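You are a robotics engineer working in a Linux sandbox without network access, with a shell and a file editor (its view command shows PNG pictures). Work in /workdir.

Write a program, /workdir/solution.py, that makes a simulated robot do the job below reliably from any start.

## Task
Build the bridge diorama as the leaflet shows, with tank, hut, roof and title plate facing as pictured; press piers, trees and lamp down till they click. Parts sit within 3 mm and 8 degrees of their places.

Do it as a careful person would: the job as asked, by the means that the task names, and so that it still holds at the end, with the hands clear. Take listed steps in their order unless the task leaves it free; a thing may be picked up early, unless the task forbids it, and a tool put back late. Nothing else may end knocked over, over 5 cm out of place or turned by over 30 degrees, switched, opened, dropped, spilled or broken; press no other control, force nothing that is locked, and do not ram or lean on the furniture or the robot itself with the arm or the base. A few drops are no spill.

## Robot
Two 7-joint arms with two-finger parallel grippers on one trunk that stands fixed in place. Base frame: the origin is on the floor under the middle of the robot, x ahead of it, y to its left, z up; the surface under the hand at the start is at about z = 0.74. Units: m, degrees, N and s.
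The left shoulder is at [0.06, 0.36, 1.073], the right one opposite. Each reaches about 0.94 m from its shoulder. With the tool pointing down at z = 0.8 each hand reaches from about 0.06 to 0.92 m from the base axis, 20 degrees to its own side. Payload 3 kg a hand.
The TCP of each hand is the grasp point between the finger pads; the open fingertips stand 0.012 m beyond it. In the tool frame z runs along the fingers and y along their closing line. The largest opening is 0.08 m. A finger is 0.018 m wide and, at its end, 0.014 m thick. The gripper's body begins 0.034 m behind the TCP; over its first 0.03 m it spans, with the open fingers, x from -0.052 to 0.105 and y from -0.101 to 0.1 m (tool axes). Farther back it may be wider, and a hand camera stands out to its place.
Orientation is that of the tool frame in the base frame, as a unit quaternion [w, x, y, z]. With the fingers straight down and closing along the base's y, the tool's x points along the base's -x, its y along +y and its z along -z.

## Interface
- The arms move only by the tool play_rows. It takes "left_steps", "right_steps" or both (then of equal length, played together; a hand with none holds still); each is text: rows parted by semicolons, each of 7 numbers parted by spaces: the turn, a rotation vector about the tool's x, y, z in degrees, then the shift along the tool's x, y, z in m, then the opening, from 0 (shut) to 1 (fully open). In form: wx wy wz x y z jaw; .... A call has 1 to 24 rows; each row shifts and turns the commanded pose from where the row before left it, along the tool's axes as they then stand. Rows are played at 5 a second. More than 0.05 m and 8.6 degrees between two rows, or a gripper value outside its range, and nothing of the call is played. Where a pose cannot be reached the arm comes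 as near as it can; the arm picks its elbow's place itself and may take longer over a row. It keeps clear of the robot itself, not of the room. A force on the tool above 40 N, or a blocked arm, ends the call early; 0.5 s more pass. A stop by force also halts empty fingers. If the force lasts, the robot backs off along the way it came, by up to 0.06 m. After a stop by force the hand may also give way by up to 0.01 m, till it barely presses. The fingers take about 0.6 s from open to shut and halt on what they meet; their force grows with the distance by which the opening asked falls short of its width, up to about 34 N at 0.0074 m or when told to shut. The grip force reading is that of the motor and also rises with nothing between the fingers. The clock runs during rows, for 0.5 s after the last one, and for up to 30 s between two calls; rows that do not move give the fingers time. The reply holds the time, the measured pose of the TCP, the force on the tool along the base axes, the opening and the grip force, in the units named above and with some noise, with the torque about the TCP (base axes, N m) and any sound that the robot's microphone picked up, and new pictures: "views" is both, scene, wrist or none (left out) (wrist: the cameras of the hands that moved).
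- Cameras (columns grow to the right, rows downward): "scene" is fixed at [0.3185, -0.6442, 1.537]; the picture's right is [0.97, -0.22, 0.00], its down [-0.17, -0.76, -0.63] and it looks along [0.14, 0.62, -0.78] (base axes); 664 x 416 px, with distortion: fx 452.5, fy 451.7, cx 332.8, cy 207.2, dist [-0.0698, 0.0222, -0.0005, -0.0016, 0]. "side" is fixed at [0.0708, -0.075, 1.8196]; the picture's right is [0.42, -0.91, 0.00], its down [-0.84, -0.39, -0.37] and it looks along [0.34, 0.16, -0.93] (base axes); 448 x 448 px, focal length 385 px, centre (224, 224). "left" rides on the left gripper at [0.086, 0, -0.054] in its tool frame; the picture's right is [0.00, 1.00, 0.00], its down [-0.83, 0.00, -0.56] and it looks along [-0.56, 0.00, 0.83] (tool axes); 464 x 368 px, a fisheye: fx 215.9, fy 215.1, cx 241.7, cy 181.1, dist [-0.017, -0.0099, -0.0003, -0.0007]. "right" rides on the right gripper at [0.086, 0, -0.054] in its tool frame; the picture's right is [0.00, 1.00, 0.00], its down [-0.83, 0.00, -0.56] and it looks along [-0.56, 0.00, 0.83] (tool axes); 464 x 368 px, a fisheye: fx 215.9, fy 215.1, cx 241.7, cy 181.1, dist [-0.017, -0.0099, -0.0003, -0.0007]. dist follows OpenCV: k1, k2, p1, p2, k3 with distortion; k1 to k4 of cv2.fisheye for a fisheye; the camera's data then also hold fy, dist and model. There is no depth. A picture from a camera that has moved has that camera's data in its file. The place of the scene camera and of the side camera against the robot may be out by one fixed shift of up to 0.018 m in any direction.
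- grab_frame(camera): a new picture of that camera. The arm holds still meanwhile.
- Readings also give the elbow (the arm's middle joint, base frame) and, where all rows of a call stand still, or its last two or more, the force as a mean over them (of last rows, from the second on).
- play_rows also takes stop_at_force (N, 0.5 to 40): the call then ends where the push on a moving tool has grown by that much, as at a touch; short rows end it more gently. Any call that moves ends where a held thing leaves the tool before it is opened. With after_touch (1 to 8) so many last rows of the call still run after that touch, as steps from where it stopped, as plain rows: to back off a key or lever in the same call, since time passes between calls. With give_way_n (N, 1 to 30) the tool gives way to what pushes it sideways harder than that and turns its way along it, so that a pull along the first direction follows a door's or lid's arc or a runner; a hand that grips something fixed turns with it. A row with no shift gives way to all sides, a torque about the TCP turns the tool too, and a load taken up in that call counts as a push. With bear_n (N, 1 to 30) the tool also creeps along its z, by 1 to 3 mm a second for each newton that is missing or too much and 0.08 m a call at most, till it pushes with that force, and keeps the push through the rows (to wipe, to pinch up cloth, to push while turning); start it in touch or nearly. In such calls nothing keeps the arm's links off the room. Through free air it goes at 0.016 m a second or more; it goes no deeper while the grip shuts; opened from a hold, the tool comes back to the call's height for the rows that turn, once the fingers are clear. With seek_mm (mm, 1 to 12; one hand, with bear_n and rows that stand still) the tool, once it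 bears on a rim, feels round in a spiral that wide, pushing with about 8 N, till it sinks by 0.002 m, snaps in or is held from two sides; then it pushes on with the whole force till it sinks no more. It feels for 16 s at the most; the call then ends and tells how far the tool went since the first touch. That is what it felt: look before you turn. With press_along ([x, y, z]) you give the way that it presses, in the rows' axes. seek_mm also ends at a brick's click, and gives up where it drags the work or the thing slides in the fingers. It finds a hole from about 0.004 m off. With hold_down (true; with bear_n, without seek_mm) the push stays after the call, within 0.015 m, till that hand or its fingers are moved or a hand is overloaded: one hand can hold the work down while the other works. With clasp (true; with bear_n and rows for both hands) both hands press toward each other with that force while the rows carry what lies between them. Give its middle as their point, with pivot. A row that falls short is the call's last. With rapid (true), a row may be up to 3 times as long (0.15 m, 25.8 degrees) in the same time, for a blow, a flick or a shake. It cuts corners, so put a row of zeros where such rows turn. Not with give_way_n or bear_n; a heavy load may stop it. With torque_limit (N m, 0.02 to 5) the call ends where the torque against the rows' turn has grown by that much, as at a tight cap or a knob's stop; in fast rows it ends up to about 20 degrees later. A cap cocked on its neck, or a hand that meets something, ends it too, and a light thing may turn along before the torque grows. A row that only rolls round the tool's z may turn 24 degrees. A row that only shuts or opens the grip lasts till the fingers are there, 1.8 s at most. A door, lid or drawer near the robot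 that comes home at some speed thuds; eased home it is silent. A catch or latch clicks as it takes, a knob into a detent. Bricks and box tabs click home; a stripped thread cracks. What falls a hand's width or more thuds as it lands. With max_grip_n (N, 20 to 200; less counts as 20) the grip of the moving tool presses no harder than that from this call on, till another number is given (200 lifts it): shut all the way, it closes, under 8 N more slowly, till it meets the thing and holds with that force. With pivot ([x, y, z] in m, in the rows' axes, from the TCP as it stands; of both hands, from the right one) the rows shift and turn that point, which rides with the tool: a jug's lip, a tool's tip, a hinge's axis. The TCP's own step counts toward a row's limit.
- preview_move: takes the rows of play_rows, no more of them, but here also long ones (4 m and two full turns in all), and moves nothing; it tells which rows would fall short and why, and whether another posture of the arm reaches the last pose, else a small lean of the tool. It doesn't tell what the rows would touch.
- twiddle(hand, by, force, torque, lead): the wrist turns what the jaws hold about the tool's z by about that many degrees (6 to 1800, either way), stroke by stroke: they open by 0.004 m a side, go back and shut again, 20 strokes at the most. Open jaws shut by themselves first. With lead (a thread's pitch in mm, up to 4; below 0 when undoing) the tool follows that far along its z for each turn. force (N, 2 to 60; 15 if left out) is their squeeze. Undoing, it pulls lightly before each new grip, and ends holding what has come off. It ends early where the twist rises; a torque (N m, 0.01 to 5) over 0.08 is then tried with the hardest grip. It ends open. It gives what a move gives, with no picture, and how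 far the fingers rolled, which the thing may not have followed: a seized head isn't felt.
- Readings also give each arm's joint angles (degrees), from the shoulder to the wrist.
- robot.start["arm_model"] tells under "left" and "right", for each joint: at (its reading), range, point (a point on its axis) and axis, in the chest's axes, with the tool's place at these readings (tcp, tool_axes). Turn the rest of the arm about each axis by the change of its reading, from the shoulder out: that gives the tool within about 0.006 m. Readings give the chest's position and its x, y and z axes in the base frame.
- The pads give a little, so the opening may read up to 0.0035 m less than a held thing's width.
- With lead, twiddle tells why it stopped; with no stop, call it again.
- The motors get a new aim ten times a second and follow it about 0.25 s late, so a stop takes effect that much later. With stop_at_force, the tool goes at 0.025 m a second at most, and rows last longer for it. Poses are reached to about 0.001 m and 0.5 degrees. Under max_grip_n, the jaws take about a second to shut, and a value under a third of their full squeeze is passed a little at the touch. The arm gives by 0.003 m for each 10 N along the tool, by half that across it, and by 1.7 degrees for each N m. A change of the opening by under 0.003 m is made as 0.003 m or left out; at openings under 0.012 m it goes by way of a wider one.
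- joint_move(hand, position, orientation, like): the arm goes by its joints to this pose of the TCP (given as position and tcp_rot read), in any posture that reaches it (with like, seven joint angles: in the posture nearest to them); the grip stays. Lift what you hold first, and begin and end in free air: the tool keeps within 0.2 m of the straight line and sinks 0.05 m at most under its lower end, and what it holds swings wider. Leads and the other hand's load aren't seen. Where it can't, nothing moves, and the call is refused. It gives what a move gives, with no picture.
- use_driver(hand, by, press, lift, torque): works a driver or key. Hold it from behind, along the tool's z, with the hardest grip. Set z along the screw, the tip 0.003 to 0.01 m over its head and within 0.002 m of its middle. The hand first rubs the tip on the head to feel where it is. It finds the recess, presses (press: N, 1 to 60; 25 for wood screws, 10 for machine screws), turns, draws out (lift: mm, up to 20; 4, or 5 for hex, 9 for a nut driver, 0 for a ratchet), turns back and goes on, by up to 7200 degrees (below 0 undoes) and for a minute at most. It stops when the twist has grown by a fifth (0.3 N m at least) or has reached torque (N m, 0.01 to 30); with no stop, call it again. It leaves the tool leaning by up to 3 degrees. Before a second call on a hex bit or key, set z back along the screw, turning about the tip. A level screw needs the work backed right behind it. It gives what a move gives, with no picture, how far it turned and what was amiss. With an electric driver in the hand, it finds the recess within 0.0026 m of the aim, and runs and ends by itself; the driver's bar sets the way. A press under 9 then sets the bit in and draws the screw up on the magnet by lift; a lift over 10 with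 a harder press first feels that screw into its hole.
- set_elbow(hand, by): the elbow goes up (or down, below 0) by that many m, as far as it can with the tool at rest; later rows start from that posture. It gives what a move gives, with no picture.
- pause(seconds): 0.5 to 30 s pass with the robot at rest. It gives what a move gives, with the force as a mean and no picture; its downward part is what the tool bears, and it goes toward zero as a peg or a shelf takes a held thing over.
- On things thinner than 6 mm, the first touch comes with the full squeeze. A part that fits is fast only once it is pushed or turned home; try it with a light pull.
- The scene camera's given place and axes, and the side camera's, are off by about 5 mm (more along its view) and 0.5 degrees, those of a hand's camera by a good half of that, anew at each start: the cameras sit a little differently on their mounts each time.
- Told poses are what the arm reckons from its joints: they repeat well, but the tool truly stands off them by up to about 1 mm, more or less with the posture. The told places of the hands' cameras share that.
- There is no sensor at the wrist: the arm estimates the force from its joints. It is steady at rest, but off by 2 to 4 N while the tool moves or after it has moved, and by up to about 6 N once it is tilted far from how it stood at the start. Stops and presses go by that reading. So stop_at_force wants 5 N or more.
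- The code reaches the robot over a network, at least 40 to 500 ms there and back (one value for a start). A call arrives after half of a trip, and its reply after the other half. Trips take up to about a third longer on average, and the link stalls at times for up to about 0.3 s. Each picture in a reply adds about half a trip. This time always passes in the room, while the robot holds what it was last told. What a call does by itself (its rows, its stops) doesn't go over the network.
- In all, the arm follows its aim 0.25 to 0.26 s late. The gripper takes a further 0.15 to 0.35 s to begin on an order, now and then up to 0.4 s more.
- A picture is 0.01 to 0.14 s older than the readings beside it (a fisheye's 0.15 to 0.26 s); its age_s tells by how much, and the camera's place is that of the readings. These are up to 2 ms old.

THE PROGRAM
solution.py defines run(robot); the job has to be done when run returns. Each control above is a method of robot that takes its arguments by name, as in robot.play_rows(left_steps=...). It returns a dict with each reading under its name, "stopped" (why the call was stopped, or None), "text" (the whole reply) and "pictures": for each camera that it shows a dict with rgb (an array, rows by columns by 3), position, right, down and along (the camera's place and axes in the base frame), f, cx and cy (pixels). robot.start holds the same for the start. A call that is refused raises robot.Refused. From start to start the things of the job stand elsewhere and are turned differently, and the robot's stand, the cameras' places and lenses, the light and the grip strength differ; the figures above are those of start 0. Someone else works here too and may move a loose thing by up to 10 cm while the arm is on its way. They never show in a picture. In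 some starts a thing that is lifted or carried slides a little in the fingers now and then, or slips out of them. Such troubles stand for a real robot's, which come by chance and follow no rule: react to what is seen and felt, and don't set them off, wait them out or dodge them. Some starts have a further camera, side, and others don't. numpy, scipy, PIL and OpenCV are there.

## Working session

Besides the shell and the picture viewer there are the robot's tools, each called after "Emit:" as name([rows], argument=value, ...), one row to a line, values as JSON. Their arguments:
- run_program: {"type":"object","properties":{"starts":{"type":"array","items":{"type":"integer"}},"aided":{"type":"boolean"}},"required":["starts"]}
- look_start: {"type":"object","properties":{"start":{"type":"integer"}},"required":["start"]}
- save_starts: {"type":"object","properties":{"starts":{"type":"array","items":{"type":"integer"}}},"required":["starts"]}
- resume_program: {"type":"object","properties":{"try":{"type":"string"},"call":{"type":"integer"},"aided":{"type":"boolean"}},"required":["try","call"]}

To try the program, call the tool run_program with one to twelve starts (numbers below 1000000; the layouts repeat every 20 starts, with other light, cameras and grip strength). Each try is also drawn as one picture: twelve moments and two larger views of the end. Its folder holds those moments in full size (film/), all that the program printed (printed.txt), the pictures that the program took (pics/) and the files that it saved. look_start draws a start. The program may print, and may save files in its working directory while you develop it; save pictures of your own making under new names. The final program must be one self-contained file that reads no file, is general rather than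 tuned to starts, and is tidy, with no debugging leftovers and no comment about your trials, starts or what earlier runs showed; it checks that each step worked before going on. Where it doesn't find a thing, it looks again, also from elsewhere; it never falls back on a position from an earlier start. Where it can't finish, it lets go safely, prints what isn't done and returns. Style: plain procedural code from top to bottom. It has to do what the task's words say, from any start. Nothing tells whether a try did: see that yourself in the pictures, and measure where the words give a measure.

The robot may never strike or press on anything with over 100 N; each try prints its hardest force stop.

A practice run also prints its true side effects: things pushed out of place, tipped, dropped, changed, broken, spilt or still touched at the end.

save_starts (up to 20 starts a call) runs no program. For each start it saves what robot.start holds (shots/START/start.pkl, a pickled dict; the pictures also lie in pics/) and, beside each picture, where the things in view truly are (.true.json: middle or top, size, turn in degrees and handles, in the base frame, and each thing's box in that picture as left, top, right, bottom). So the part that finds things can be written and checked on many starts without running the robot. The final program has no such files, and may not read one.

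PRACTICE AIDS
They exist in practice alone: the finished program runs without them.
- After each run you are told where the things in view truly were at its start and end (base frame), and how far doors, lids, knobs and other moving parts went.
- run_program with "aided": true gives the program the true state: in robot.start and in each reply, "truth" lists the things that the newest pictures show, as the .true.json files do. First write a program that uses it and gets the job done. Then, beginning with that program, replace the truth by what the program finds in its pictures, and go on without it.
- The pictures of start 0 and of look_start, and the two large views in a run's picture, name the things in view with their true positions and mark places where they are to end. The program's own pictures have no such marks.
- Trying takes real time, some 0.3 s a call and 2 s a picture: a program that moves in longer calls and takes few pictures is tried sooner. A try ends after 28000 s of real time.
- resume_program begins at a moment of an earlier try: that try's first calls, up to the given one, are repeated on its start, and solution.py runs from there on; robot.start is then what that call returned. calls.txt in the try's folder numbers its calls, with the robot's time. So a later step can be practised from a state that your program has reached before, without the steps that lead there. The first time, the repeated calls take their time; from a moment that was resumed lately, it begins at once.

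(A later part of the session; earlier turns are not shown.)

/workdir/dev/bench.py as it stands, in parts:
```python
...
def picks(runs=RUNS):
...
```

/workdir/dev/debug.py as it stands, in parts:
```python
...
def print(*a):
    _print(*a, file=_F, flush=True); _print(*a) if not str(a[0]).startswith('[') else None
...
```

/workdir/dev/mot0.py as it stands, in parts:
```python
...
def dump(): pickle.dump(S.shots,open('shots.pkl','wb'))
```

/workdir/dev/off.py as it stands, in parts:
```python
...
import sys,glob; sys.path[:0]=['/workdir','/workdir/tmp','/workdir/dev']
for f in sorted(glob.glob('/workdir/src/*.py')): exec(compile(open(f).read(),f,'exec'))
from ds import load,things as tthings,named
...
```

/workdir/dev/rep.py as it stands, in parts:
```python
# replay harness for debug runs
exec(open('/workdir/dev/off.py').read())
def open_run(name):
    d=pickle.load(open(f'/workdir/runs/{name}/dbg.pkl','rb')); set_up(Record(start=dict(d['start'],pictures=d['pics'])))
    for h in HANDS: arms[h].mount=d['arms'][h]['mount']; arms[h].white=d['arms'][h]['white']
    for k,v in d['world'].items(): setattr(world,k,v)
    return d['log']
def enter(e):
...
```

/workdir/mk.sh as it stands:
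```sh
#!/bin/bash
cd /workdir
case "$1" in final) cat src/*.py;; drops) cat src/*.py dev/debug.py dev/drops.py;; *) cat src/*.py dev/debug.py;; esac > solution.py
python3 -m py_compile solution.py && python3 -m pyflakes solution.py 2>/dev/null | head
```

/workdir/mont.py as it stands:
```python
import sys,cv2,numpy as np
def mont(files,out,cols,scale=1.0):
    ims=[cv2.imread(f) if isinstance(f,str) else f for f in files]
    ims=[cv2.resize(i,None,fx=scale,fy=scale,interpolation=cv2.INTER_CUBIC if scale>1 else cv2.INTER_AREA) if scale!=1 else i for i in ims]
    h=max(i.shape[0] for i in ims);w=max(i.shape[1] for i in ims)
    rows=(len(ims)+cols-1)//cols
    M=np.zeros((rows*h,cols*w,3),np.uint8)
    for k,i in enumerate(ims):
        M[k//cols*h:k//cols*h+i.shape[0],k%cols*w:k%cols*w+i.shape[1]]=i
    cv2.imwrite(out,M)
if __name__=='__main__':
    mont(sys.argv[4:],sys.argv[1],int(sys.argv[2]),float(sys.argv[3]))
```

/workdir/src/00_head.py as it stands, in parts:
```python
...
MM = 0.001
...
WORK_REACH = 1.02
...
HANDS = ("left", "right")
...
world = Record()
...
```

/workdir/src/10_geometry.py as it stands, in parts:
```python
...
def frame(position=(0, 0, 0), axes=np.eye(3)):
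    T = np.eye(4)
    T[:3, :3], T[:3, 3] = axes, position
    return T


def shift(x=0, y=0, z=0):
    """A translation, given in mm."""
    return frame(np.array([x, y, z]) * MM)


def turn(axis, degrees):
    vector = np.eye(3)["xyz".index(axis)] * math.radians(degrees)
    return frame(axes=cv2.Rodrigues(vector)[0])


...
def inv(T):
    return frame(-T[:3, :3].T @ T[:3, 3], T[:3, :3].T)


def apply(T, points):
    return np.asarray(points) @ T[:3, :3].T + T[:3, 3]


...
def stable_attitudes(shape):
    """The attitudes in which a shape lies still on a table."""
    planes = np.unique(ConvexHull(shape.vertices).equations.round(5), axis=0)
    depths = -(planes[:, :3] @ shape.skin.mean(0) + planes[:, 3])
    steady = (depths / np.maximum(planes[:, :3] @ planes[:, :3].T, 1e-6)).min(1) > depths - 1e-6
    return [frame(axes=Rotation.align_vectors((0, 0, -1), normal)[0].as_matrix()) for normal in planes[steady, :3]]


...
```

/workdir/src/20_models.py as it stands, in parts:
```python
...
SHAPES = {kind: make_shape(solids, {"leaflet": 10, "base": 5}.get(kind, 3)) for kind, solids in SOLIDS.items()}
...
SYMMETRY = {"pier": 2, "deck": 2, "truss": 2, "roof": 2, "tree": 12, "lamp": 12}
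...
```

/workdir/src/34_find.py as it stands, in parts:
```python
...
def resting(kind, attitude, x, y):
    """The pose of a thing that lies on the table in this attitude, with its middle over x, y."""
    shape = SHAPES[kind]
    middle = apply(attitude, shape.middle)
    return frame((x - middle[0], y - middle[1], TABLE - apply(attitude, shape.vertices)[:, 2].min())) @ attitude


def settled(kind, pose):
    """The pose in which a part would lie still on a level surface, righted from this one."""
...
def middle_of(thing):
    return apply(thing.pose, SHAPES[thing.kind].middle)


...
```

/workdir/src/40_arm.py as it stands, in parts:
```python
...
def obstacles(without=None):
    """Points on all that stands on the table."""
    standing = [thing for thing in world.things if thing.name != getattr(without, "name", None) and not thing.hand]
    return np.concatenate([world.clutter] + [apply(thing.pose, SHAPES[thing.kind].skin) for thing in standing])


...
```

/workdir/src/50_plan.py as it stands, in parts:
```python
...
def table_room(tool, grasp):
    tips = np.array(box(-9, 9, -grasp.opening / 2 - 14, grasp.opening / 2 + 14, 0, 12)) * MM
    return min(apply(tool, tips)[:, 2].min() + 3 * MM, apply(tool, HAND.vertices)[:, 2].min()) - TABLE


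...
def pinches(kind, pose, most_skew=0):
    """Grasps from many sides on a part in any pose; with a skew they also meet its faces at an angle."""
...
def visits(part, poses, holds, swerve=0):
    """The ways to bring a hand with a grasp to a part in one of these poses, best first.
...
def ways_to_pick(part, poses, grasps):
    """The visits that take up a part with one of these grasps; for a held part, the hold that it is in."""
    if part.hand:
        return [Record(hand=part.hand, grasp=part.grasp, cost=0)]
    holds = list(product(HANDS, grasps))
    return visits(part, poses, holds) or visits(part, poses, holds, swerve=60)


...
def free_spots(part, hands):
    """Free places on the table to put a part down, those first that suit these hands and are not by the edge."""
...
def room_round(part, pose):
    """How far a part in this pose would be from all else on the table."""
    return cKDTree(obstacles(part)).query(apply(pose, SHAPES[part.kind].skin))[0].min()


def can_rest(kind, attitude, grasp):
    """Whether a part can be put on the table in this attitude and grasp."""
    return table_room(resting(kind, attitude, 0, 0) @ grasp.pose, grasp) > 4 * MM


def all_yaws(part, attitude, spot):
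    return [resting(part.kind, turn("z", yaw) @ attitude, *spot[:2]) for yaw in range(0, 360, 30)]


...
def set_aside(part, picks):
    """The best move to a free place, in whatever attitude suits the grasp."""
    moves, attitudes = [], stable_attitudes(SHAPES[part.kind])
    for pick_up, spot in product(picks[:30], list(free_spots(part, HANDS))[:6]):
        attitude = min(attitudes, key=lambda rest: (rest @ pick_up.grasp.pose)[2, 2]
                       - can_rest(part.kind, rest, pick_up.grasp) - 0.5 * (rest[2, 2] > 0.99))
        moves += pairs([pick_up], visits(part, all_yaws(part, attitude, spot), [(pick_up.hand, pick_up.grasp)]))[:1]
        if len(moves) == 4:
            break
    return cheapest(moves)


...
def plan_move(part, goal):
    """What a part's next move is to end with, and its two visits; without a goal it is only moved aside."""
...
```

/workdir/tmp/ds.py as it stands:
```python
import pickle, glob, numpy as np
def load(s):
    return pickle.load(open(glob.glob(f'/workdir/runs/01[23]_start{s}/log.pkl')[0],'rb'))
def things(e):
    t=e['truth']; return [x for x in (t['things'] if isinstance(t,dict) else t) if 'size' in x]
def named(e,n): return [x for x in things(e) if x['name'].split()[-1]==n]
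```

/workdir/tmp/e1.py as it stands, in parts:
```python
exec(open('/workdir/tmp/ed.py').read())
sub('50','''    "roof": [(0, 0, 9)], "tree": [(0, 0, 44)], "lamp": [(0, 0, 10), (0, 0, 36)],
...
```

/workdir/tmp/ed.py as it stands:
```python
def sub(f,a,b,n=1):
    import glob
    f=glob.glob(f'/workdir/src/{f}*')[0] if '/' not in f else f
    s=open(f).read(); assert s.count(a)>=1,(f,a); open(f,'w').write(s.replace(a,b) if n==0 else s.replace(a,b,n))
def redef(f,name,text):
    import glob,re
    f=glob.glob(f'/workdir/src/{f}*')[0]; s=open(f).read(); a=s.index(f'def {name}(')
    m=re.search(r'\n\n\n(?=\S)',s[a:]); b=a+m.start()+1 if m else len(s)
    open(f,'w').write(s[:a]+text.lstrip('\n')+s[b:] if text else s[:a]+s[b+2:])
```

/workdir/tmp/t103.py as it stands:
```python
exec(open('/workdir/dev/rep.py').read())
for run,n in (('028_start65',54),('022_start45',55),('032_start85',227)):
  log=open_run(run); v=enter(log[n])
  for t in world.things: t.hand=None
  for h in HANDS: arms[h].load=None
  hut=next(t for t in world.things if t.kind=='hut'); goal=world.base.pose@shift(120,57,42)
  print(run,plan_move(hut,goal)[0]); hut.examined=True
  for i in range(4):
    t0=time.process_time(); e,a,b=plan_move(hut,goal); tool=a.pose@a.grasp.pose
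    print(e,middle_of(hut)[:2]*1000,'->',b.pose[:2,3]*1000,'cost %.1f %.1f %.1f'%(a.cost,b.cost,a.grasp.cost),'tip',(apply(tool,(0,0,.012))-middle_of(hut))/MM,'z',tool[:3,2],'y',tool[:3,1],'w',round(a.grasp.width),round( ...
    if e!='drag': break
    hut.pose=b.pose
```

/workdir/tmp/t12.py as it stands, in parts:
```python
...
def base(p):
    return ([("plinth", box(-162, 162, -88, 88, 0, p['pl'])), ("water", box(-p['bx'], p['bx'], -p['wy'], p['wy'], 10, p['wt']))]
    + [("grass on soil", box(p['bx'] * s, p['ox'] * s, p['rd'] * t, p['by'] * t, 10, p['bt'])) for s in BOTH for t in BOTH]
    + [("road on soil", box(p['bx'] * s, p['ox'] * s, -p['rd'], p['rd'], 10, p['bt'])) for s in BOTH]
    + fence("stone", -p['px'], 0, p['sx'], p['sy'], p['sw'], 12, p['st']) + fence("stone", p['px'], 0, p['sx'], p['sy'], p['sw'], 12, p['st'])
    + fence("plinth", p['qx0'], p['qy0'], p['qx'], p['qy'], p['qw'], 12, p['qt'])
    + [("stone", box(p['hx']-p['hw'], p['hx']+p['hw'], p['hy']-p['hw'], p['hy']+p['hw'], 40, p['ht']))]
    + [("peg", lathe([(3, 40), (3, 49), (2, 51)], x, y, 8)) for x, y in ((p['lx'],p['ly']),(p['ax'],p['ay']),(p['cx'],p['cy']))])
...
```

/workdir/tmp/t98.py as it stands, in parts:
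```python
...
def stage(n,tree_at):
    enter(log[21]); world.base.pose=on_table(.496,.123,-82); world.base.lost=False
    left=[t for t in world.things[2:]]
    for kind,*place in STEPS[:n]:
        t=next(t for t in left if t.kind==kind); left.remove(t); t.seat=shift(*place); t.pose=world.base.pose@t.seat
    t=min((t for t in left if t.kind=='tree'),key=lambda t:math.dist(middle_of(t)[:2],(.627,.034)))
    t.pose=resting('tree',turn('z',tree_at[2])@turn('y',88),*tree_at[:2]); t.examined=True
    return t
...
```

```bash
cd /workdir; export OMP_NUM_THREADS=1 OPENBLAS_NUM_THREADS=1; nproc; ls -d runs/02[789]* runs/03[023]* | tr '\n' ' '; cat > tmp/t104.py <<'E'
exec(open('/workdir/dev/rep.py').read())
import sys
from multiprocessing import Pool
runs={}
for r in sorted(glob.glob('/workdir/runs/02[789]*/dbg.pkl')+glob.glob('/workdir/runs/03[03]*/dbg.pkl')+glob.glob('/workdir/runs/032*/dbg.pkl')):
    n=r.split('/')[-2]; runs.setdefault(int(n.split('start')[1])%20,n)
def one(lay):
    out=[]; log=open_run(runs[lay]); world.right=-.8
    k=next(i for i,e in enumerate(log) if 'pick' in e['stack'])
    rng=np.random.default_rng(lay); enter(log[k]); n=len(world.things)
    for idx in range(2,n):
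        for rep in range(2):
            enter(log[k]); t=world.things[idx]; p0=t.pose
            far=np.linalg.norm(middle_of(t)[:2])
            if far<.72: break
            for _ in range(50):
                a=rng.uniform(-80,80)+math.degrees(math.atan2(*middle_of(t)[1::-1])); m=frame(middle_of(t))
                pose=frame(turn('z',a)[:3,0]*rng.uniform(.05,.1))@m@turn('z',rng.uniform(-30,30))@inv(m)@p0
                if room_round(t,pose)>.008: break
            else: continue
            t.pose=pose; t.examined=True; at=middle_of(t)[:2]*1000; chain=[]
            for i in range(4):
                e,a,b=plan_move(t,None); chain.append(e)
                if e!='drag': break
                t.pose=b.pose
            out.append((lay,t.kind,at.round(),round(np.linalg.norm(at)),chain,pose))
    return out
if __name__=='__main__':
    R=sum(Pool(int(sys.argv[1])).map(one,sorted(runs),1),[]); pickle.dump(R,open('/workdir/tmp/t104.pkl','wb'))
    print(len(runs),len(R),sum(r[4][-1]=='aside' for r in R))
    for r in R:
        if r[4]!=['aside']: print(*r[:5])
E
time timeout 560 python3 tmp/t104.py $(nproc)
```

```text
1
runs/027_start52 runs/027_start53 runs/027_start54 runs/027_start55 runs/027_start56 runs/027_start57 runs/027_start58 runs/027_start59 runs/027_start60 runs/027_start61 runs/028_start61 runs/028_start62 runs/028_start63 runs/028_start64 runs/028_start65 runs/028_start66 runs/028_start67 runs/028_start68 runs/028_start69 runs/028_start70 runs/029_start67 runs/029_start71 runs/029_start72 runs/029_start73 runs/029_start74 runs/029_start75 runs/029_start76 runs/029_start77 runs/029_start78 runs/029_start79 runs/030_start76 runs/032_start80 runs/032_start81 runs/032_start82 runs/032_start83 runs/032_start84 runs/032_start85 runs/033_start86 runs/033_start87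 runs/033_start88 runs/033_start89 runs/033_start90 runs/033_start91 runs/033_start92 runs/033_start93 runs/033_start94 runs/033_start95 20 90 87
2 lamp [ 844. -379.] 925 ['drag', 'drag', None]
5 hut [1001. -102.] 1007 [None]
5 hut [ 959. -113.] 966 [None]
12 tank [ 828. -274.] 872 ['drag', 'aside']
19 roof [ 941. -407.] 1025 ['drag', 'aside']
real	3m19.419s
user	3m18.206s
sys	0m0.646s
```

```bash
cd /workdir; cmp solution.py tmp/final_v3.py && echo same; export OMP_NUM_THREADS=1 OPENBLAS_NUM_THREADS=1; grep -n "WORK_REACH" src/*; sed -n '/^def drag_out/,/^def hand_points/p' src/50_plan.py
```

```text
same
src/00_head.py:16:WORK_REACH = 1.02
src/34_find.py:214:    centre, reach = ((0, 0, 0), WORK_REACH) if around is None else (around, reach)
def drag_out(part, stages):
    """The best move that draws a part away from its neighbours, with the shut fingertips on its top."""
    skin, points = apply(part.pose, SHAPES[part.kind].skin), obstacles(part)
    tree = cKDTree(points[points[:, 2] > skin[:, 2].min() + 4 * MM])
    spread = (skin - middle_of(part))[:, :2]
    merit = skin[:, 2] - 0.5 * np.linalg.norm(spread, axis=1)
    tops = skin[np.unique((merit[:, None] + 0.1 * np.c_[spread, -spread]).argmax(0))]
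    gains = []
    for bearing in range(0, 360, 20):
        way = turn("z", bearing)[:3, 0] * DRAG_STAGE * MM
        rooms = [tree.query(skin + step / 3 * way)[0].min() for step in range(3 * stages + 1)]
        passable = min(rooms[1:]) > (5 * MM if stages > 1 else rooms[0] / 2 - MM)
        if passable and rooms[0] < 0.1 and (skin + (stages + 1) * way)[:, 0].min() > world.front:
            gains.append((np.mean(rooms[-3:]) - rooms[0], bearing, way))
    moves = []
    for gain, bearing, way in sorted(gains, reverse=True)[:3]:
        drawn = [frame(stage * way) @ part.pose for stage in range(1, stages + 1)]
        if gain < 4 * MM and not ways_to_pick(part, drawn[-1:], pinches(part.kind, drawn[-1])):
            continue
        touches = []
        for top, behind, yaw in product(tops, (0, 6), range(0, 180, 30)):
            lead = (top - middle_of(part)) @ unit(way) / MM - behind
            for touch in grips([(-behind, 0, 0)], 0, 0, turn("z", yaw), (0, -15, 15, -42, 42)):
                touch.pose = inv(part.pose) @ frame(top) @ turn("z", bearing) @ touch.pose
                touch.final, touch.cost = False, 3 * touch.cost + lead / 6 - 200 * gain + 6
                touches.append(touch)
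        starts = ends = visits(part, [part.pose], list(product(HANDS, touches)))
        for pose in drawn:
            ends = visits(part, [pose], best_holds(ends, 4 * stages))
        moves += pairs(starts, ends)
    return cheapest(moves)


def hand_points(grasp):
```

```bash
cd /workdir; export OMP_NUM_THREADS=1 OPENBLAS_NUM_THREADS=1; cat > tmp/e2.py <<'E'
exec(open('/workdir/tmp/ed.py').read())
sub('50','''def drag_out(part, stages):
    """The best move that draws a part away from its neighbours, with the shut fingertips on its top."""
    skin, points = apply(part.pose, SHAPES[part.kind].skin), obstacles(part)
    tree = cKDTree(points[points[:, 2] > skin[:, 2].min() + 4 * MM])
    spread = (skin - middle_of(part))[:, :2]
    merit = skin[:, 2] - 0.5 * np.linalg.norm(spread, axis=1)
    tops = skin[np.unique((merit[:, None] + 0.1 * np.c_[spread, -spread]).argmax(0))]
    gains = []
''','''def touch_points(part):
    """Where fingertips can bear on a part: its top near the middle or, if it is hollow there, its rim all round."""
    skin = apply(part.pose, SHAPES[part.kind].skin)
    spread = (skin - middle_of(part))[:, :2]
    merit = skin[:, 2] - 0.5 * np.linalg.norm(spread, axis=1)
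    rim = skin[(merit[:, None] + 0.1 * np.c_[spread, -spread]).argmax(0)]
    return rim if np.ptp(rim, axis=0)[:2].min() > 20 * MM else skin[[merit.argmax()]]


def drag_out(part, stages):
    """The best move that draws a part away from its neighbours or the end of reach, the shut fingertips on its top."""
    skin, points = apply(part.pose, SHAPES[part.kind].skin), obstacles(part)
    tree, gains = cKDTree(points[points[:, 2] > skin[:, 2].min() + 4 * MM]), []
''')
sub('50','''        rooms = [tree.query(skin + step / 3 * way)[0].min() for step in range(3 * stages + 1)]
        passable = min(rooms[1:]) > (5 * MM if stages > 1 else rooms[0] / 2 - MM)
''','''        trail = skin + np.outer(np.arange(3 * stages + 1) / 3, way)[:, None]
        rooms = tree.query(trail)[0].min(1)
        passable = rooms[1:].min() > (5 * MM if stages > 1 else rooms[0] / 2 - MM)
        rooms = np.minimum(rooms, WORK_REACH - np.linalg.norm(trail.mean(1)[:, :2], axis=1) - 0.06)
''')
sub('50','product(tops, (0, 6)','product(touch_points(part), (0, 6)')
E
python3 tmp/e2.py; cat > tmp/t105.py <<'E'
exec(open('/workdir/tmp/t104.py').read().split("if __name__")[0])
for lay,kind,at,r,chain,pose in pickle.load(open('/workdir/tmp/t104.pkl','rb')):
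    if chain==['aside']: continue
    log=open_run(runs[lay]); world.right=-.8
    enter(log[next(i for i,e in enumerate(log) if 'pick' in e['stack'])])
    t=min((t for t in world.things if t.kind==kind),key=lambda t:math.dist(t.pose[:3,3],pose[:3,3])); t.pose=pose; t.examined=True; ch=[]
    for i in range(5):
        e,a,b=plan_move(t,None); ch.append((e,*(middle_of(t)[:2]*1000).round().astype(int).tolist()))
        if e!='drag': break
        t.pose=b.pose
    print(lay,kind,chain,ch,flush=True)
E
timeout 250 python3 tmp/t105.py; timeout 200 python3 tmp/t103.py | cut -c1-200
```

```text
2 lamp ['drag', 'drag', None] [('drag', 844, -379), ('drag', 807, -365), (None, 769, -351)]
5 hut [None] [(None, 1001, -102)]
5 hut [None] [(None, 959, -113)]
12 tank ['drag', 'aside'] [('drag', 828, -274), ('aside', 790, -288)]
19 roof ['drag', 'aside'] [('drag', 941, -407), ('aside', 828, -366)]
028_start65 None
drag [ 913.65 -134.28] -> [ 882.96 -159.99] cost 1.4 0.9 10.1 tip [-4.27  8.   23.02] z [ 0.51  0.43 -0.74] y [-0.64  0.77  0.  ] w 0 10.6
aside [ 883.01 -159.99] -> [ 470.75 -155.  ] cost 1.8 0.1 0.6 tip [ 4.06  1.82 -3.13] z [ 0.34  0.15 -0.93] y [-0.4   0.91 -0.  ] w 46 3.5
022_start45 None
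drag [ 913.91 -134.66] -> [ 883.22 -160.37] cost 1.6 0.9 10.8 tip [-4.27  8.   23.02] z [ 0.51  0.43 -0.74] y [-0.64  0.77  0.  ] w 0 10.4
aside [ 883.27 -160.37] -> [ 470.75 -155.  ] cost 1.0 0.1 1.4 tip [  1.59   0.72 -12.43] z [ 0.34  0.15 -0.93] y [-0.4   0.91  0.  ] w 46 3.5
032_start85 None
drag [ 913.64 -134.99] -> [ 882.95 -160.7 ] cost 1.2 0.5 11.3 tip [-8.86  4.09 23.02] z [ 0.51  0.43 -0.74] y [-0.64  0.77  0.  ] w 0 10.8
aside [ 883.  -160.7] -> [ 545.7  -200.05] cost 0.6 0.2 2.2 tip [ 2.56  3.31 -1.56] z [ 0.32  0.3  -0.9 ] y [-0.93  0.27 -0.24] w 51 3.6
```

```bash
cd /workdir; export OMP_NUM_THREADS=1 OPENBLAS_NUM_THREADS=1; echo NEW; timeout 280 python3 tmp/t98.py; mkdir -p tmp/old; sed 's#/workdir/src/#/workdir/src_bak9/#' dev/off.py > tmp/old/off.py; sed 's#/workdir/dev/off.py#/workdir/tmp/old/off.py#' dev/rep.py > tmp/old/rep.py; sed 's#/workdir/dev/rep.py#/workdir/tmp/old/rep.py#' tmp/t98.py > tmp/old/t98.py; echo OLD; timeout 280 python3 tmp/old/t98.py
```

```text
NEW
['base', 'leaflet', 'deck', 'tank', 'roof', 'truss', 'truss', 'plate', 'tree', 'tree', 'pier', 'pier', 'hut', 'lamp']
3 drag [627.  34.] -> [647.    68.64] 16.2
3 aside [647.    68.64] -> [589.18 -95.  ] 6.9
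10 drag [627.  34.] -> [657.64  59.71] 33.8
10 drag [657.64  59.71] -> [637.64  94.35] 31.4
10 drag [637.64  94.35] -> [658.48 -23.82] 25.4
10 aside [658.48 -23.82] -> [ 379.18 -125.  ] 5.3
drag [641.  81.] -> [661.84 -37.18] 26.4
aside [661.84 -37.18] -> [ 379.18 -125.  ] 5.7
OLD
['base', 'leaflet', 'deck', 'tank', 'roof', 'truss', 'truss', 'plate', 'tree', 'tree', 'pier', 'pier', 'hut', 'lamp']
3 drag [627.  34.] -> [647.    68.64] 12.0
3 aside [647.    68.64] -> [589.18 -95.  ] 7.4
10 drag [627.  34.] -> [657.64  59.71] 26.3
10 drag [657.64  59.71] -> [637.64  94.35] 25.8
10 drag [637.64  94.35] -> [658.48 -23.82] 21.8
10 aside [658.48 -23.82] -> [ 379.18 -125.  ] 5.0
drag [641.  81.] -> [661.84 -37.18] 24.3
aside [661.84 -37.18] -> [ 379.18 -125.  ] 5.4
```

```bash
cd /workdir; export OMP_NUM_THREADS=1 OPENBLAS_NUM_THREADS=1; cat > tmp/t106.py <<'E'
exec(open('/workdir/tmp/t104.py').read().split("if __name__")[0])
lay,kind,at,r,chain,pose=next(x for x in pickle.load(open('/workdir/tmp/t104.pkl','rb')) if x[0]==2 and x[4]!=['aside'])
log=open_run(runs[lay]); world.right=-.8
enter(log[next(i for i,e in enumerate(log) if 'pick' in e['stack'])])
print([(t.kind,*(middle_of(t)[:2]*1000).round().astype(int).tolist()) for t in world.things])
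t=next(t for t in world.things if t.kind=='lamp'); print(middle_of(t),t.pose[:3,2],'->',pose[:3,2]); t.examined=True
for d in ((0,0),(-37,14),(-75,28)):
    t.pose=shift(*d)@pose; P=pinches('lamp',t.pose); C=pinches('lamp',t.pose,40)
    print(d,'room',round(room_round(t,t.pose)/MM),len(P),len(ways_to_pick(t,[t.pose],P)),len(C),len(ways_to_pick(t,[t.pose],C)),'goal plan',plan_move(t,world.base.pose@shift(102,-46,42))[0],flush=True)
E
timeout 400 python3 tmp/t106.py
```

```text
[('base', 561, 150), ('leaflet', 888, 195), ('deck', 525, 412), ('tank', 427, -340), ('roof', 730, -87), ('truss', 647, 454), ('truss', 737, 440), ('plate', 545, -186), ('tree', 500, -75), ('tree', 410, -90), ('pier', 705, 204), ('pier', 414, 278), ('hut', 715, -164), ('lamp', 762, -331)]
[ 0.76 -0.33  0.75] [-0.7  -0.71 -0.05] -> [-0.41 -0.91 -0.05]
(0, 0) room 56 27 0 121 6 goal plan drag
(-37, 14) room 92 27 17 121 62 goal plan lay
(-75, 28) room 128 27 21 121 96 goal plan lay
```

```bash
cd /workdir; export OMP_NUM_THREADS=1 OPENBLAS_NUM_THREADS=1; cat > tmp/t107.py <<'E'
exec(open('/workdir/tmp/t106.py').read().split("for d in")[0])
t.pose=shift(-75,28)@pose; picks=ways_to_pick(t,[t.pose],pinches('lamp',t.pose)); A=stable_attitudes(SHAPES['lamp'])
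print(len(A),[round(a[2,2],2) for a in A]); spots=list(free_spots(t,HANDS))[:6]; print(np.array(spots)[:,:2])
for p in picks[:21:3]:
    att=min(A,key=lambda rest:(rest@p.grasp.pose)[2,2]-can_rest('lamp',rest,p.grasp)-.5*(rest[2,2]>.99))
    print(p.hand,'tool z',round((t.pose@p.grasp.pose)[2,2],2),'att up',round(att[2,2],2),'tool z then',round((att@p.grasp.pose)[2,2],2),can_rest('lamp',att,p.grasp),'room now %.1f then %.1f'%(table_room(t.pose@p.grasp.pose,p.grasp)/MM,table_room(resting('lamp',att,0,0)@p.grasp.pose,p.grasp)/MM),len(visits(t,all_yaws(t,att,spots[0]),[(p.hand,p.grasp)])))
E
timeout 400 python3 tmp/t107.py; grep -n -A8 "^def resting" src/*.py
```

```text
[('base', 561, 150), ('leaflet', 888, 195), ('deck', 525, 412), ('tank', 427, -340), ('roof', 730, -87), ('truss', 647, 454), ('truss', 737, 440), ('plate', 545, -186), ('tree', 500, -75), ('tree', 410, -90), ('pier', 705, 204), ('pier', 414, 278), ('hut', 715, -164), ('lamp', 762, -331)]
[ 0.76 -0.33  0.75] [-0.7  -0.71 -0.05] -> [-0.41 -0.91 -0.05]
22 [np.float64(-0.05), np.float64(-0.05), np.float64(-0.04), np.float64(-0.04), np.float64(-0.05), np.float64(-0.05), np.float64(-0.04), np.float64(-0.04), np.float64(-0.05), np.float64(-0.05), np.float64(1.0), np.float64(-1.0), np.float64(-0.05), np.float64(-0.05), np.float64(-0.04), np.float64(-0.04), np.float64(-0.05), np.float64(-0.05), np.float64(-0.04), np.float64(-0.04), np.float64(-0.05), np.float64(-0.05)]
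[[ 0.4   0.01]
 [ 0.58 -0.08]
 [ 0.4   0.08]
 [ 0.46 -0.18]
 [ 0.4  -0.18]
 [ 0.4   0.15]]
right tool z -1.0 att up -0.05 tool z then -0.98 False room now 4.2 then -1.7 0
right tool z -0.93 att up -0.05 tool z then -0.91 False room now 4.2 then -1.7 0
right tool z -1.0 att up -0.05 tool z then -0.98 False room now 7.4 then 3.0 0
right tool z -0.93 att up -0.05 tool z then -0.91 False room now 4.2 then -0.2 0
right tool z -0.93 att up -0.05 tool z then -0.91 False room now 4.4 then 0.0 0
right tool z -0.93 att up -0.05 tool z then -0.91 False room now 5.6 then -0.3 0
right tool z -1.0 att up -0.05 tool z then -0.98 False room now 7.4 then 3.0 0
src/34_find.py:83:def resting(kind, attitude, x, y):
src/34_find.py-84-    """The pose of a thing that lies on the table in this attitude, with its middle over x, y."""
src/34_find.py-85-    shape = SHAPES[kind]
src/34_find.py-86-    middle = apply(attitude, shape.middle)
src/34_find.py-87-    return frame((x - middle[0], y - middle[1], TABLE - apply(attitude, shape.vertices)[:, 2].min())) @ attitude
src/34_find.py-88-
src/34_find.py-89-
src/34_find.py-90-def settled(kind, pose):
src/34_find.py-91-    """The pose in which a part would lie still on a level surface, righted from this one."""
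```

```bash
cd /workdir; export OMP_NUM_THREADS=1 OPENBLAS_NUM_THREADS=1; sed -n 90,104p src/34_find.py; python3 - <<'E'
exec(open('/workdir/tmp/ed.py').read())
sub('50','''    moves, attitudes = [], stable_attitudes(SHAPES[part.kind])
''','''    moves, attitudes = [], stable_attitudes(SHAPES[part.kind])
    attitudes.append(frame(axes=settled(part.kind, part.pose)[:3, :3]))
''')
E
timeout 400 python3 tmp/t105.py
```

```text
def settled(kind, pose):
    """The pose in which a part would lie still on a level surface, righted from this one."""
    shape = SHAPES[kind]
    up = max((pose[:3, :3] @ rest[2, :3] for rest in stable_attitudes(shape)), key=lambda axis: axis[2])
    righting = Rotation.align_vectors((0, 0, 1), up)[0].as_matrix()
    x, y, z = apply(pose, shape.middle)
    flat = resting(kind, frame(axes=righting @ pose[:3, :3]), x, y)
    return min((shift(z=level) @ flat for level in LEVELS), key=lambda lying: abs(apply(lying, shape.middle)[2] - z))


def middle_of(thing):
    return apply(thing.pose, SHAPES[thing.kind].middle)


def variants(kind, pose):
2 lamp ['drag', 'drag', None] [('drag', 844, -379), ('drag', 807, -365), (None, 769, -351)]
5 hut [None] [(None, 1001, -102)]
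5 hut [None] [(None, 959, -113)]
12 tank ['drag', 'aside'] [('drag', 828, -274), ('aside', 790, -288)]
19 roof ['drag', 'aside'] [('drag', 941, -407), ('aside', 828, -366)]
```

```bash
cd /workdir; export OMP_NUM_THREADS=1 OPENBLAS_NUM_THREADS=1; python3 - <<'E'
exec(open('/workdir/tmp/ed.py').read())
sub('50','''    attitudes.append(frame(axes=settled(part.kind, part.pose)[:3, :3]))
''','''    if SYMMETRY.get(part.kind, 1) > 2 and abs(part.pose[2, 2]) < 0.1:
        attitudes.append(frame(axes=part.pose[:3, :3]))
''')
E
timeout 300 python3 tmp/t105.py; timeout 250 python3 tmp/t98.py; diff -r src_bak9 src
```

```text
2 lamp ['drag', 'drag', None] [('aside', 844, -379)]
5 hut [None] [(None, 1001, -102)]
5 hut [None] [(None, 959, -113)]
12 tank ['drag', 'aside'] [('drag', 828, -274), ('aside', 790, -288)]
19 roof ['drag', 'aside'] [('drag', 941, -407), ('aside', 828, -366)]
['base', 'leaflet', 'deck', 'tank', 'roof', 'truss', 'truss', 'plate', 'tree', 'tree', 'pier', 'pier', 'hut', 'lamp']
3 drag [627.  34.] -> [647.    68.64] 15.8
3 aside [647.    68.64] -> [589.18 -95.  ] 7.4
10 drag [627.  34.] -> [657.64  59.71] 30.4
10 drag [657.64  59.71] -> [637.64  94.35] 27.7
10 drag [637.64  94.35] -> [658.48 -23.82] 23.2
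10 aside [658.48 -23.82] -> [304.18 -20.  ] 1.3
drag [641.  81.] -> [661.84 -37.18] 27.0
aside [661.84 -37.18] -> [319.18 -95.  ] 1.3
diff -r src_bak9/50_plan.py src/50_plan.py
50a51,53
> # How crooked (degrees) a pinch may be; a square part that is taken by two corners may shoot out of the fingers.
> MOST_SKEW = 40
> SAFE_SKEW = {**dict.fromkeys(PINCHES, MOST_SKEW), "hut": 20, "roof": 20}
88,89c91,92
< def pinches(kind, pose, crooked=False):
<     """Grasps from many sides on a part in any pose; crooked ones also meet its faces at an angle."""
---
> def pinches(kind, pose, most_skew=0):
>     """Grasps from many sides on a part in any pose; with a skew they also meet its faces at an angle."""
93c96
<     skews, rolls = ((0, -20, 20, -40, 40), (0, -14, 14)) if crooked else ([0], [0])
---
>     skews, rolls = sorted(range(-most_skew, most_skew + 1, 20), key=abs), (0, -14, 14) if most_skew else [0]
226a230,231
>     if SYMMETRY.get(part.kind, 1) > 2 and abs(part.pose[2, 2]) < 0.1:
>         attitudes.append(frame(axes=part.pose[:3, :3]))
235a241,249
> def touch_points(part):
>     """Where fingertips can bear on a part: its top near the middle or, if it is hollow there, its rim all round."""
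>     skin = apply(part.pose, SHAPES[part.kind].skin)
>     spread = (skin - middle_of(part))[:, :2]
>     merit = skin[:, 2] - 0.5 * np.linalg.norm(spread, axis=1)
>     rim = skin[(merit[:, None] + 0.1 * np.c_[spread, -spread]).argmax(0)]
>     return rim if np.ptp(rim, axis=0)[:2].min() > 20 * MM else skin[[merit.argmax()]]
> 
> 
237c251
<     """The best move that draws a part away from its neighbours, with the shut fingertips on its top."""
---
>     """The best move that draws a part away from its neighbours or the end of reach, the shut fingertips on its top."""
239,241c253
<     tree = cKDTree(points[points[:, 2] > skin[:, 2].min() + 4 * MM])
<     top = skin[(skin[:, 2] - 0.5 * np.linalg.norm((skin - middle_of(part))[:, :2], axis=1)).argmax()]
<     gains = []
---
>     tree, gains = cKDTree(points[points[:, 2] > skin[:, 2].min() + 4 * MM]), []
244,245c256,259
<         rooms = [tree.query(skin + step / 3 * way)[0].min() for step in range(3 * stages + 1)]
<         passable = min(rooms[1:]) > (5 * MM if stages > 1 else rooms[0] / 2 - MM)
---
>         trail = skin + np.outer(np.arange(3 * stages + 1) / 3, way)[:, None]
>         rooms = tree.query(trail)[0].min(1)
>         passable = rooms[1:].min() > (5 * MM if stages > 1 else rooms[0] / 2 - MM)
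>         rooms = np.minimum(rooms, WORK_REACH - np.linalg.norm(trail.mean(1)[:, :2], axis=1) - 0.06)
254,255c268,270
<         for behind, yaw in product((0, 6), range(0, 180, 30)):
<             for touch in grips([(-behind, 0, 0)], 0, 0, turn("z", yaw), (0, -15, 15)):
---
>         for top, behind, yaw in product(touch_points(part), (0, 6), range(0, 180, 30)):
>             lead = (top - middle_of(part)) @ unit(way) / MM - behind
>             for touch in grips([(-behind, 0, 0)], 0, 0, turn("z", yaw), (0, -15, 15, -42, 42)):
257c272
<                 touch.final, touch.cost = False, 3 * touch.cost - behind / 6 - 200 * gain + 6
---
>                 touch.final, touch.cost = False, 3 * touch.cost + lead / 6 - 200 * gain + 6
307,312c322,332
<     """The best moves to a free place: with a square pinch, with a crooked one, by a short or a long drag."""
<     for surcharge, crooked in ((16, False), (20, True)):
<         picks = ways_to_pick(part, [part.pose], pinches(part.kind, part.pose, crooked))
<         yield "aside", surcharge, set_aside(part, picks)
<     for surcharge, stages in ((30, 1), (45, 3)) if part.examined else []:
<         yield "drag", surcharge, drag_out(part, stages)
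---
>     """The best moves to a free place: with a square pinch or a crooked one, by a drag, at last by two corners."""
>     def pinched(most_skew):
>         return set_aside(part, ways_to_pick(part, [part.pose], pinches(part.kind, part.pose, most_skew)))
> 
>     yield "aside", 16, pinched(0)
>     yield "aside", 20, pinched(SAFE_SKEW[part.kind])
>     if part.examined:
>         yield "drag", 30, drag_out(part, 1)
>         yield "drag", 45, drag_out(part, 3)
>     if part.examined and SAFE_SKEW[part.kind] < MOST_SKEW:
>         yield "aside", 60, pinched(MOST_SKEW)
355,356c375,376
<     for crooked in (False, True):
<         picks = ways_to_pick(part, [part.pose], pinches(part.kind, part.pose, crooked))
---
>     for most_skew in (0, SAFE_SKEW[part.kind]):
>         picks = ways_to_pick(part, [part.pose], pinches(part.kind, part.pose, most_skew))
```

```bash
cd /workdir; export OMP_NUM_THREADS=1 OPENBLAS_NUM_THREADS=1; cat > tmp/t108.py <<'E'
exec(open('/workdir/tmp/t98.py').read().split("for n in (3,10)")[0])
t=stage(10,(.658,-.024,101)); print(world.front,np.array(list(free_spots(t,HANDS))[:6])[:,:2]*1000)
e,a,b=plan_move(t,None); print(e,apply(b.pose,SHAPES['tree'].middle)*1000,b.cost)
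E
timeout 200 python3 tmp/t108.py; sed -n '/^def set_aside/,/^def touch_points/p' src/50_plan.py
```

```text
['base', 'leaflet', 'deck', 'tank', 'roof', 'truss', 'truss', 'plate', 'tree', 'tree', 'pier', 'pier', 'hut', 'lamp']
0.23500000000000001 [[ 304.18  -20.  ]
 [ 379.18 -125.  ]
 [ 319.18  -80.  ]
 [ 364.18  -35.  ]
 [ 304.18   40.  ]
 [ 394.18 -185.  ]]
aside [304.18 -20.   754.15] 0.49412188471952934
def set_aside(part, picks):
    """The best move to a free place, in whatever attitude suits the grasp."""
    moves, attitudes = [], stable_attitudes(SHAPES[part.kind])
    if SYMMETRY.get(part.kind, 1) > 2 and abs(part.pose[2, 2]) < 0.1:
        attitudes.append(frame(axes=part.pose[:3, :3]))
    for pick_up, spot in product(picks[:30], list(free_spots(part, HANDS))[:6]):
        attitude = min(attitudes, key=lambda rest: (rest @ pick_up.grasp.pose)[2, 2]
                       - can_rest(part.kind, rest, pick_up.grasp) - 0.5 * (rest[2, 2] > 0.99))
        moves += pairs([pick_up], visits(part, all_yaws(part, attitude, spot), [(pick_up.hand, pick_up.grasp)]))[:1]
        if len(moves) == 4:
            break
    return cheapest(moves)


def touch_points(part):
```

```bash
cd /workdir; ./mk.sh final; cp solution.py tmp/final_v4.py; awk 'length>120' solution.py | wc -l; wc -l solution.py; grep -n -i "debug\|open(\|pickle\|truth" solution.py | head; python3 - <<'E'
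import ast,re
s=open('/workdir/solution.py').read(); t=ast.parse(s)
names=[n.name for n in t.body if isinstance(n,(ast.FunctionDef,ast.ClassDef))]+[x.id for n in t.body if isinstance(n,ast.Assign) for g in n.targets for x in ast.walk(g) if isinstance(x,ast.Name)]
print('unused:',[n for n in names if len(re.findall(r'\b'+n+r'\b',s))<2])
E
cat tmp/score42.py | head -30
```

```text
0
2190 solution.py
unused: ['run']
import numpy as np,sys
D={
120:"466 149 765 -93;502 148 791 87;431 151 791 87;467 149 780 87;518 27 799 -92;518 28 820 -92;394 152 763 -93;466 142 798 -93;468 189 767 88;530 269 822 14;464 109 767 -92;415 260 822 27;416 50 816 48",
121:"578 83 765 8;573 119 791 8;583 48 791 -172;578 84 780 -172;688 157 799 8;688 156 820 -172;588 12 763 8;585 84 798 8;617 89 767 8;479 13 822 38;538 78 767 8;449 124 822 38;685 52 816 29",
122:"561 150 765 -90;597 150 791 -90;525 150 791 90;561 149 780 90;618 30 799 -90;619 30 820 -90;489 150 763 -90;562 141 798 -90;561 190 767 -90;505 258 822 13;561 110 767 -90;619 272 822 130;515 48 816 73",
123:"388 58 765 -87;353 56 791 -87;425 60 791 93;389 58 780 92;451 -59 799 -87;451 -59 820 -87;317 55 763 -87;389 51 798 -87;390 18 767 93;327 163 822 -117;387 98 767 -87;441 183 822 -147;347 -46 816 104",
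124:"575 97 765 91;538 96 791 91;611 98 791 -89;574 97 780 -89;515 216 799 91;515 216 820 91;646 99 763 91;573 105 798 91;574 137 767 -89;519 -26 822 -29;576 57 767 -89;633 -10 822 -59;618 200 816 -108",
125:"609 101 765 -90;645 101 791 90;573 101 791 -90;609 101 780 -90;666 -19 799 -90;666 -19 820 -90;537 101 763 -90;610 94 798 -90;609 141 767 90;667 223 822 60;609 61 767 -90;553 209 822 44;563 -1 816 37",
126:"376 144 765 91;412 145 791 -89;341 144 791 -89;376 144 780 -90;317 264 799 91;318 264 820 91;448 145 763 91;376 152 798 91;377 104 767 -89;434 37 822 -14;376 184 767 91;320 21 822 -149;421 247 816 170",
127:"466 115 765 -90;431 115 791 90;503 116 791 -90;467 116 780 -90;523 -5 799 -90;523 -5 820 90;394 116 763 -90;466 108 798 -90;466 75 767 90;410 224 822 -105;466 155 767 90;524 237 822 60;420 14 816 -87",
128:"529 13 765 -107;495 24 791 -107;564 2 791 72;529 13 780 73;548 -118 799 -107;549 -118 820 73;460 35 763 -107;527 6 798 -107;541 51 767 73;621 112 822 132;517 -25 767 73;508 133 822 -137;455 -71 816 -76",
129:"589 44 765 89;553 45 791 -91;624 43 791 -92;588 44 780 89;534 165 799 89;534 165 820 -91;661 43 763 89;589 51 798 89;589 84 767 89;528 -77 822 -130;588 4 767 89;642 -65 822 -99;637 145 816 -19"}
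K="truss truss deck hut roof plate tank pier tree pier tree lamp".split()
S=dict(pier=([(-40,0),(40,0)],767,180),deck=([(0,0)],780,180),tank=([(7,0)],798,360),truss=([(0,36),(0,-36)],791,180),plate=([(0,-72)],763,360),hut=([(120,57)],799,360),roof=([(120,57)],820,180),lamp=([(102,-46)],816,0),tree=([(-108,-56),(-122,58)],822,0))
def score(s,t):
    r=np.array([x.split() for x in t.split(';')],float); b=r[0]; a=np.radians(b[3]); R=np.array([[np.cos(a),np.sin(a)],[-np.sin(a),np.cos(a)]]); o=[]; used=set()
    for k,p in zip(K,r[1:]):
        seats,z,n=S[k]; l=R@(p[:2]-b[:2]); d=[np.hypot(np.linalg.norm(l-q),p[2]-z) for q in seats]; used.add((k,int(np.argmin(d))))
        o.append((min(d),abs((p[3]-b[3]+n/2)%n-n/2) if n else 0,k))
    print(s,'seats',len(used),'worst %.1f mm (%s)'%(max(o)[0],max(o)[2]),'worst turn %.0f'%max(x[1] for x in o))
if __name__=='__main__':
    for s,t in D.items(): score(s,t)
```

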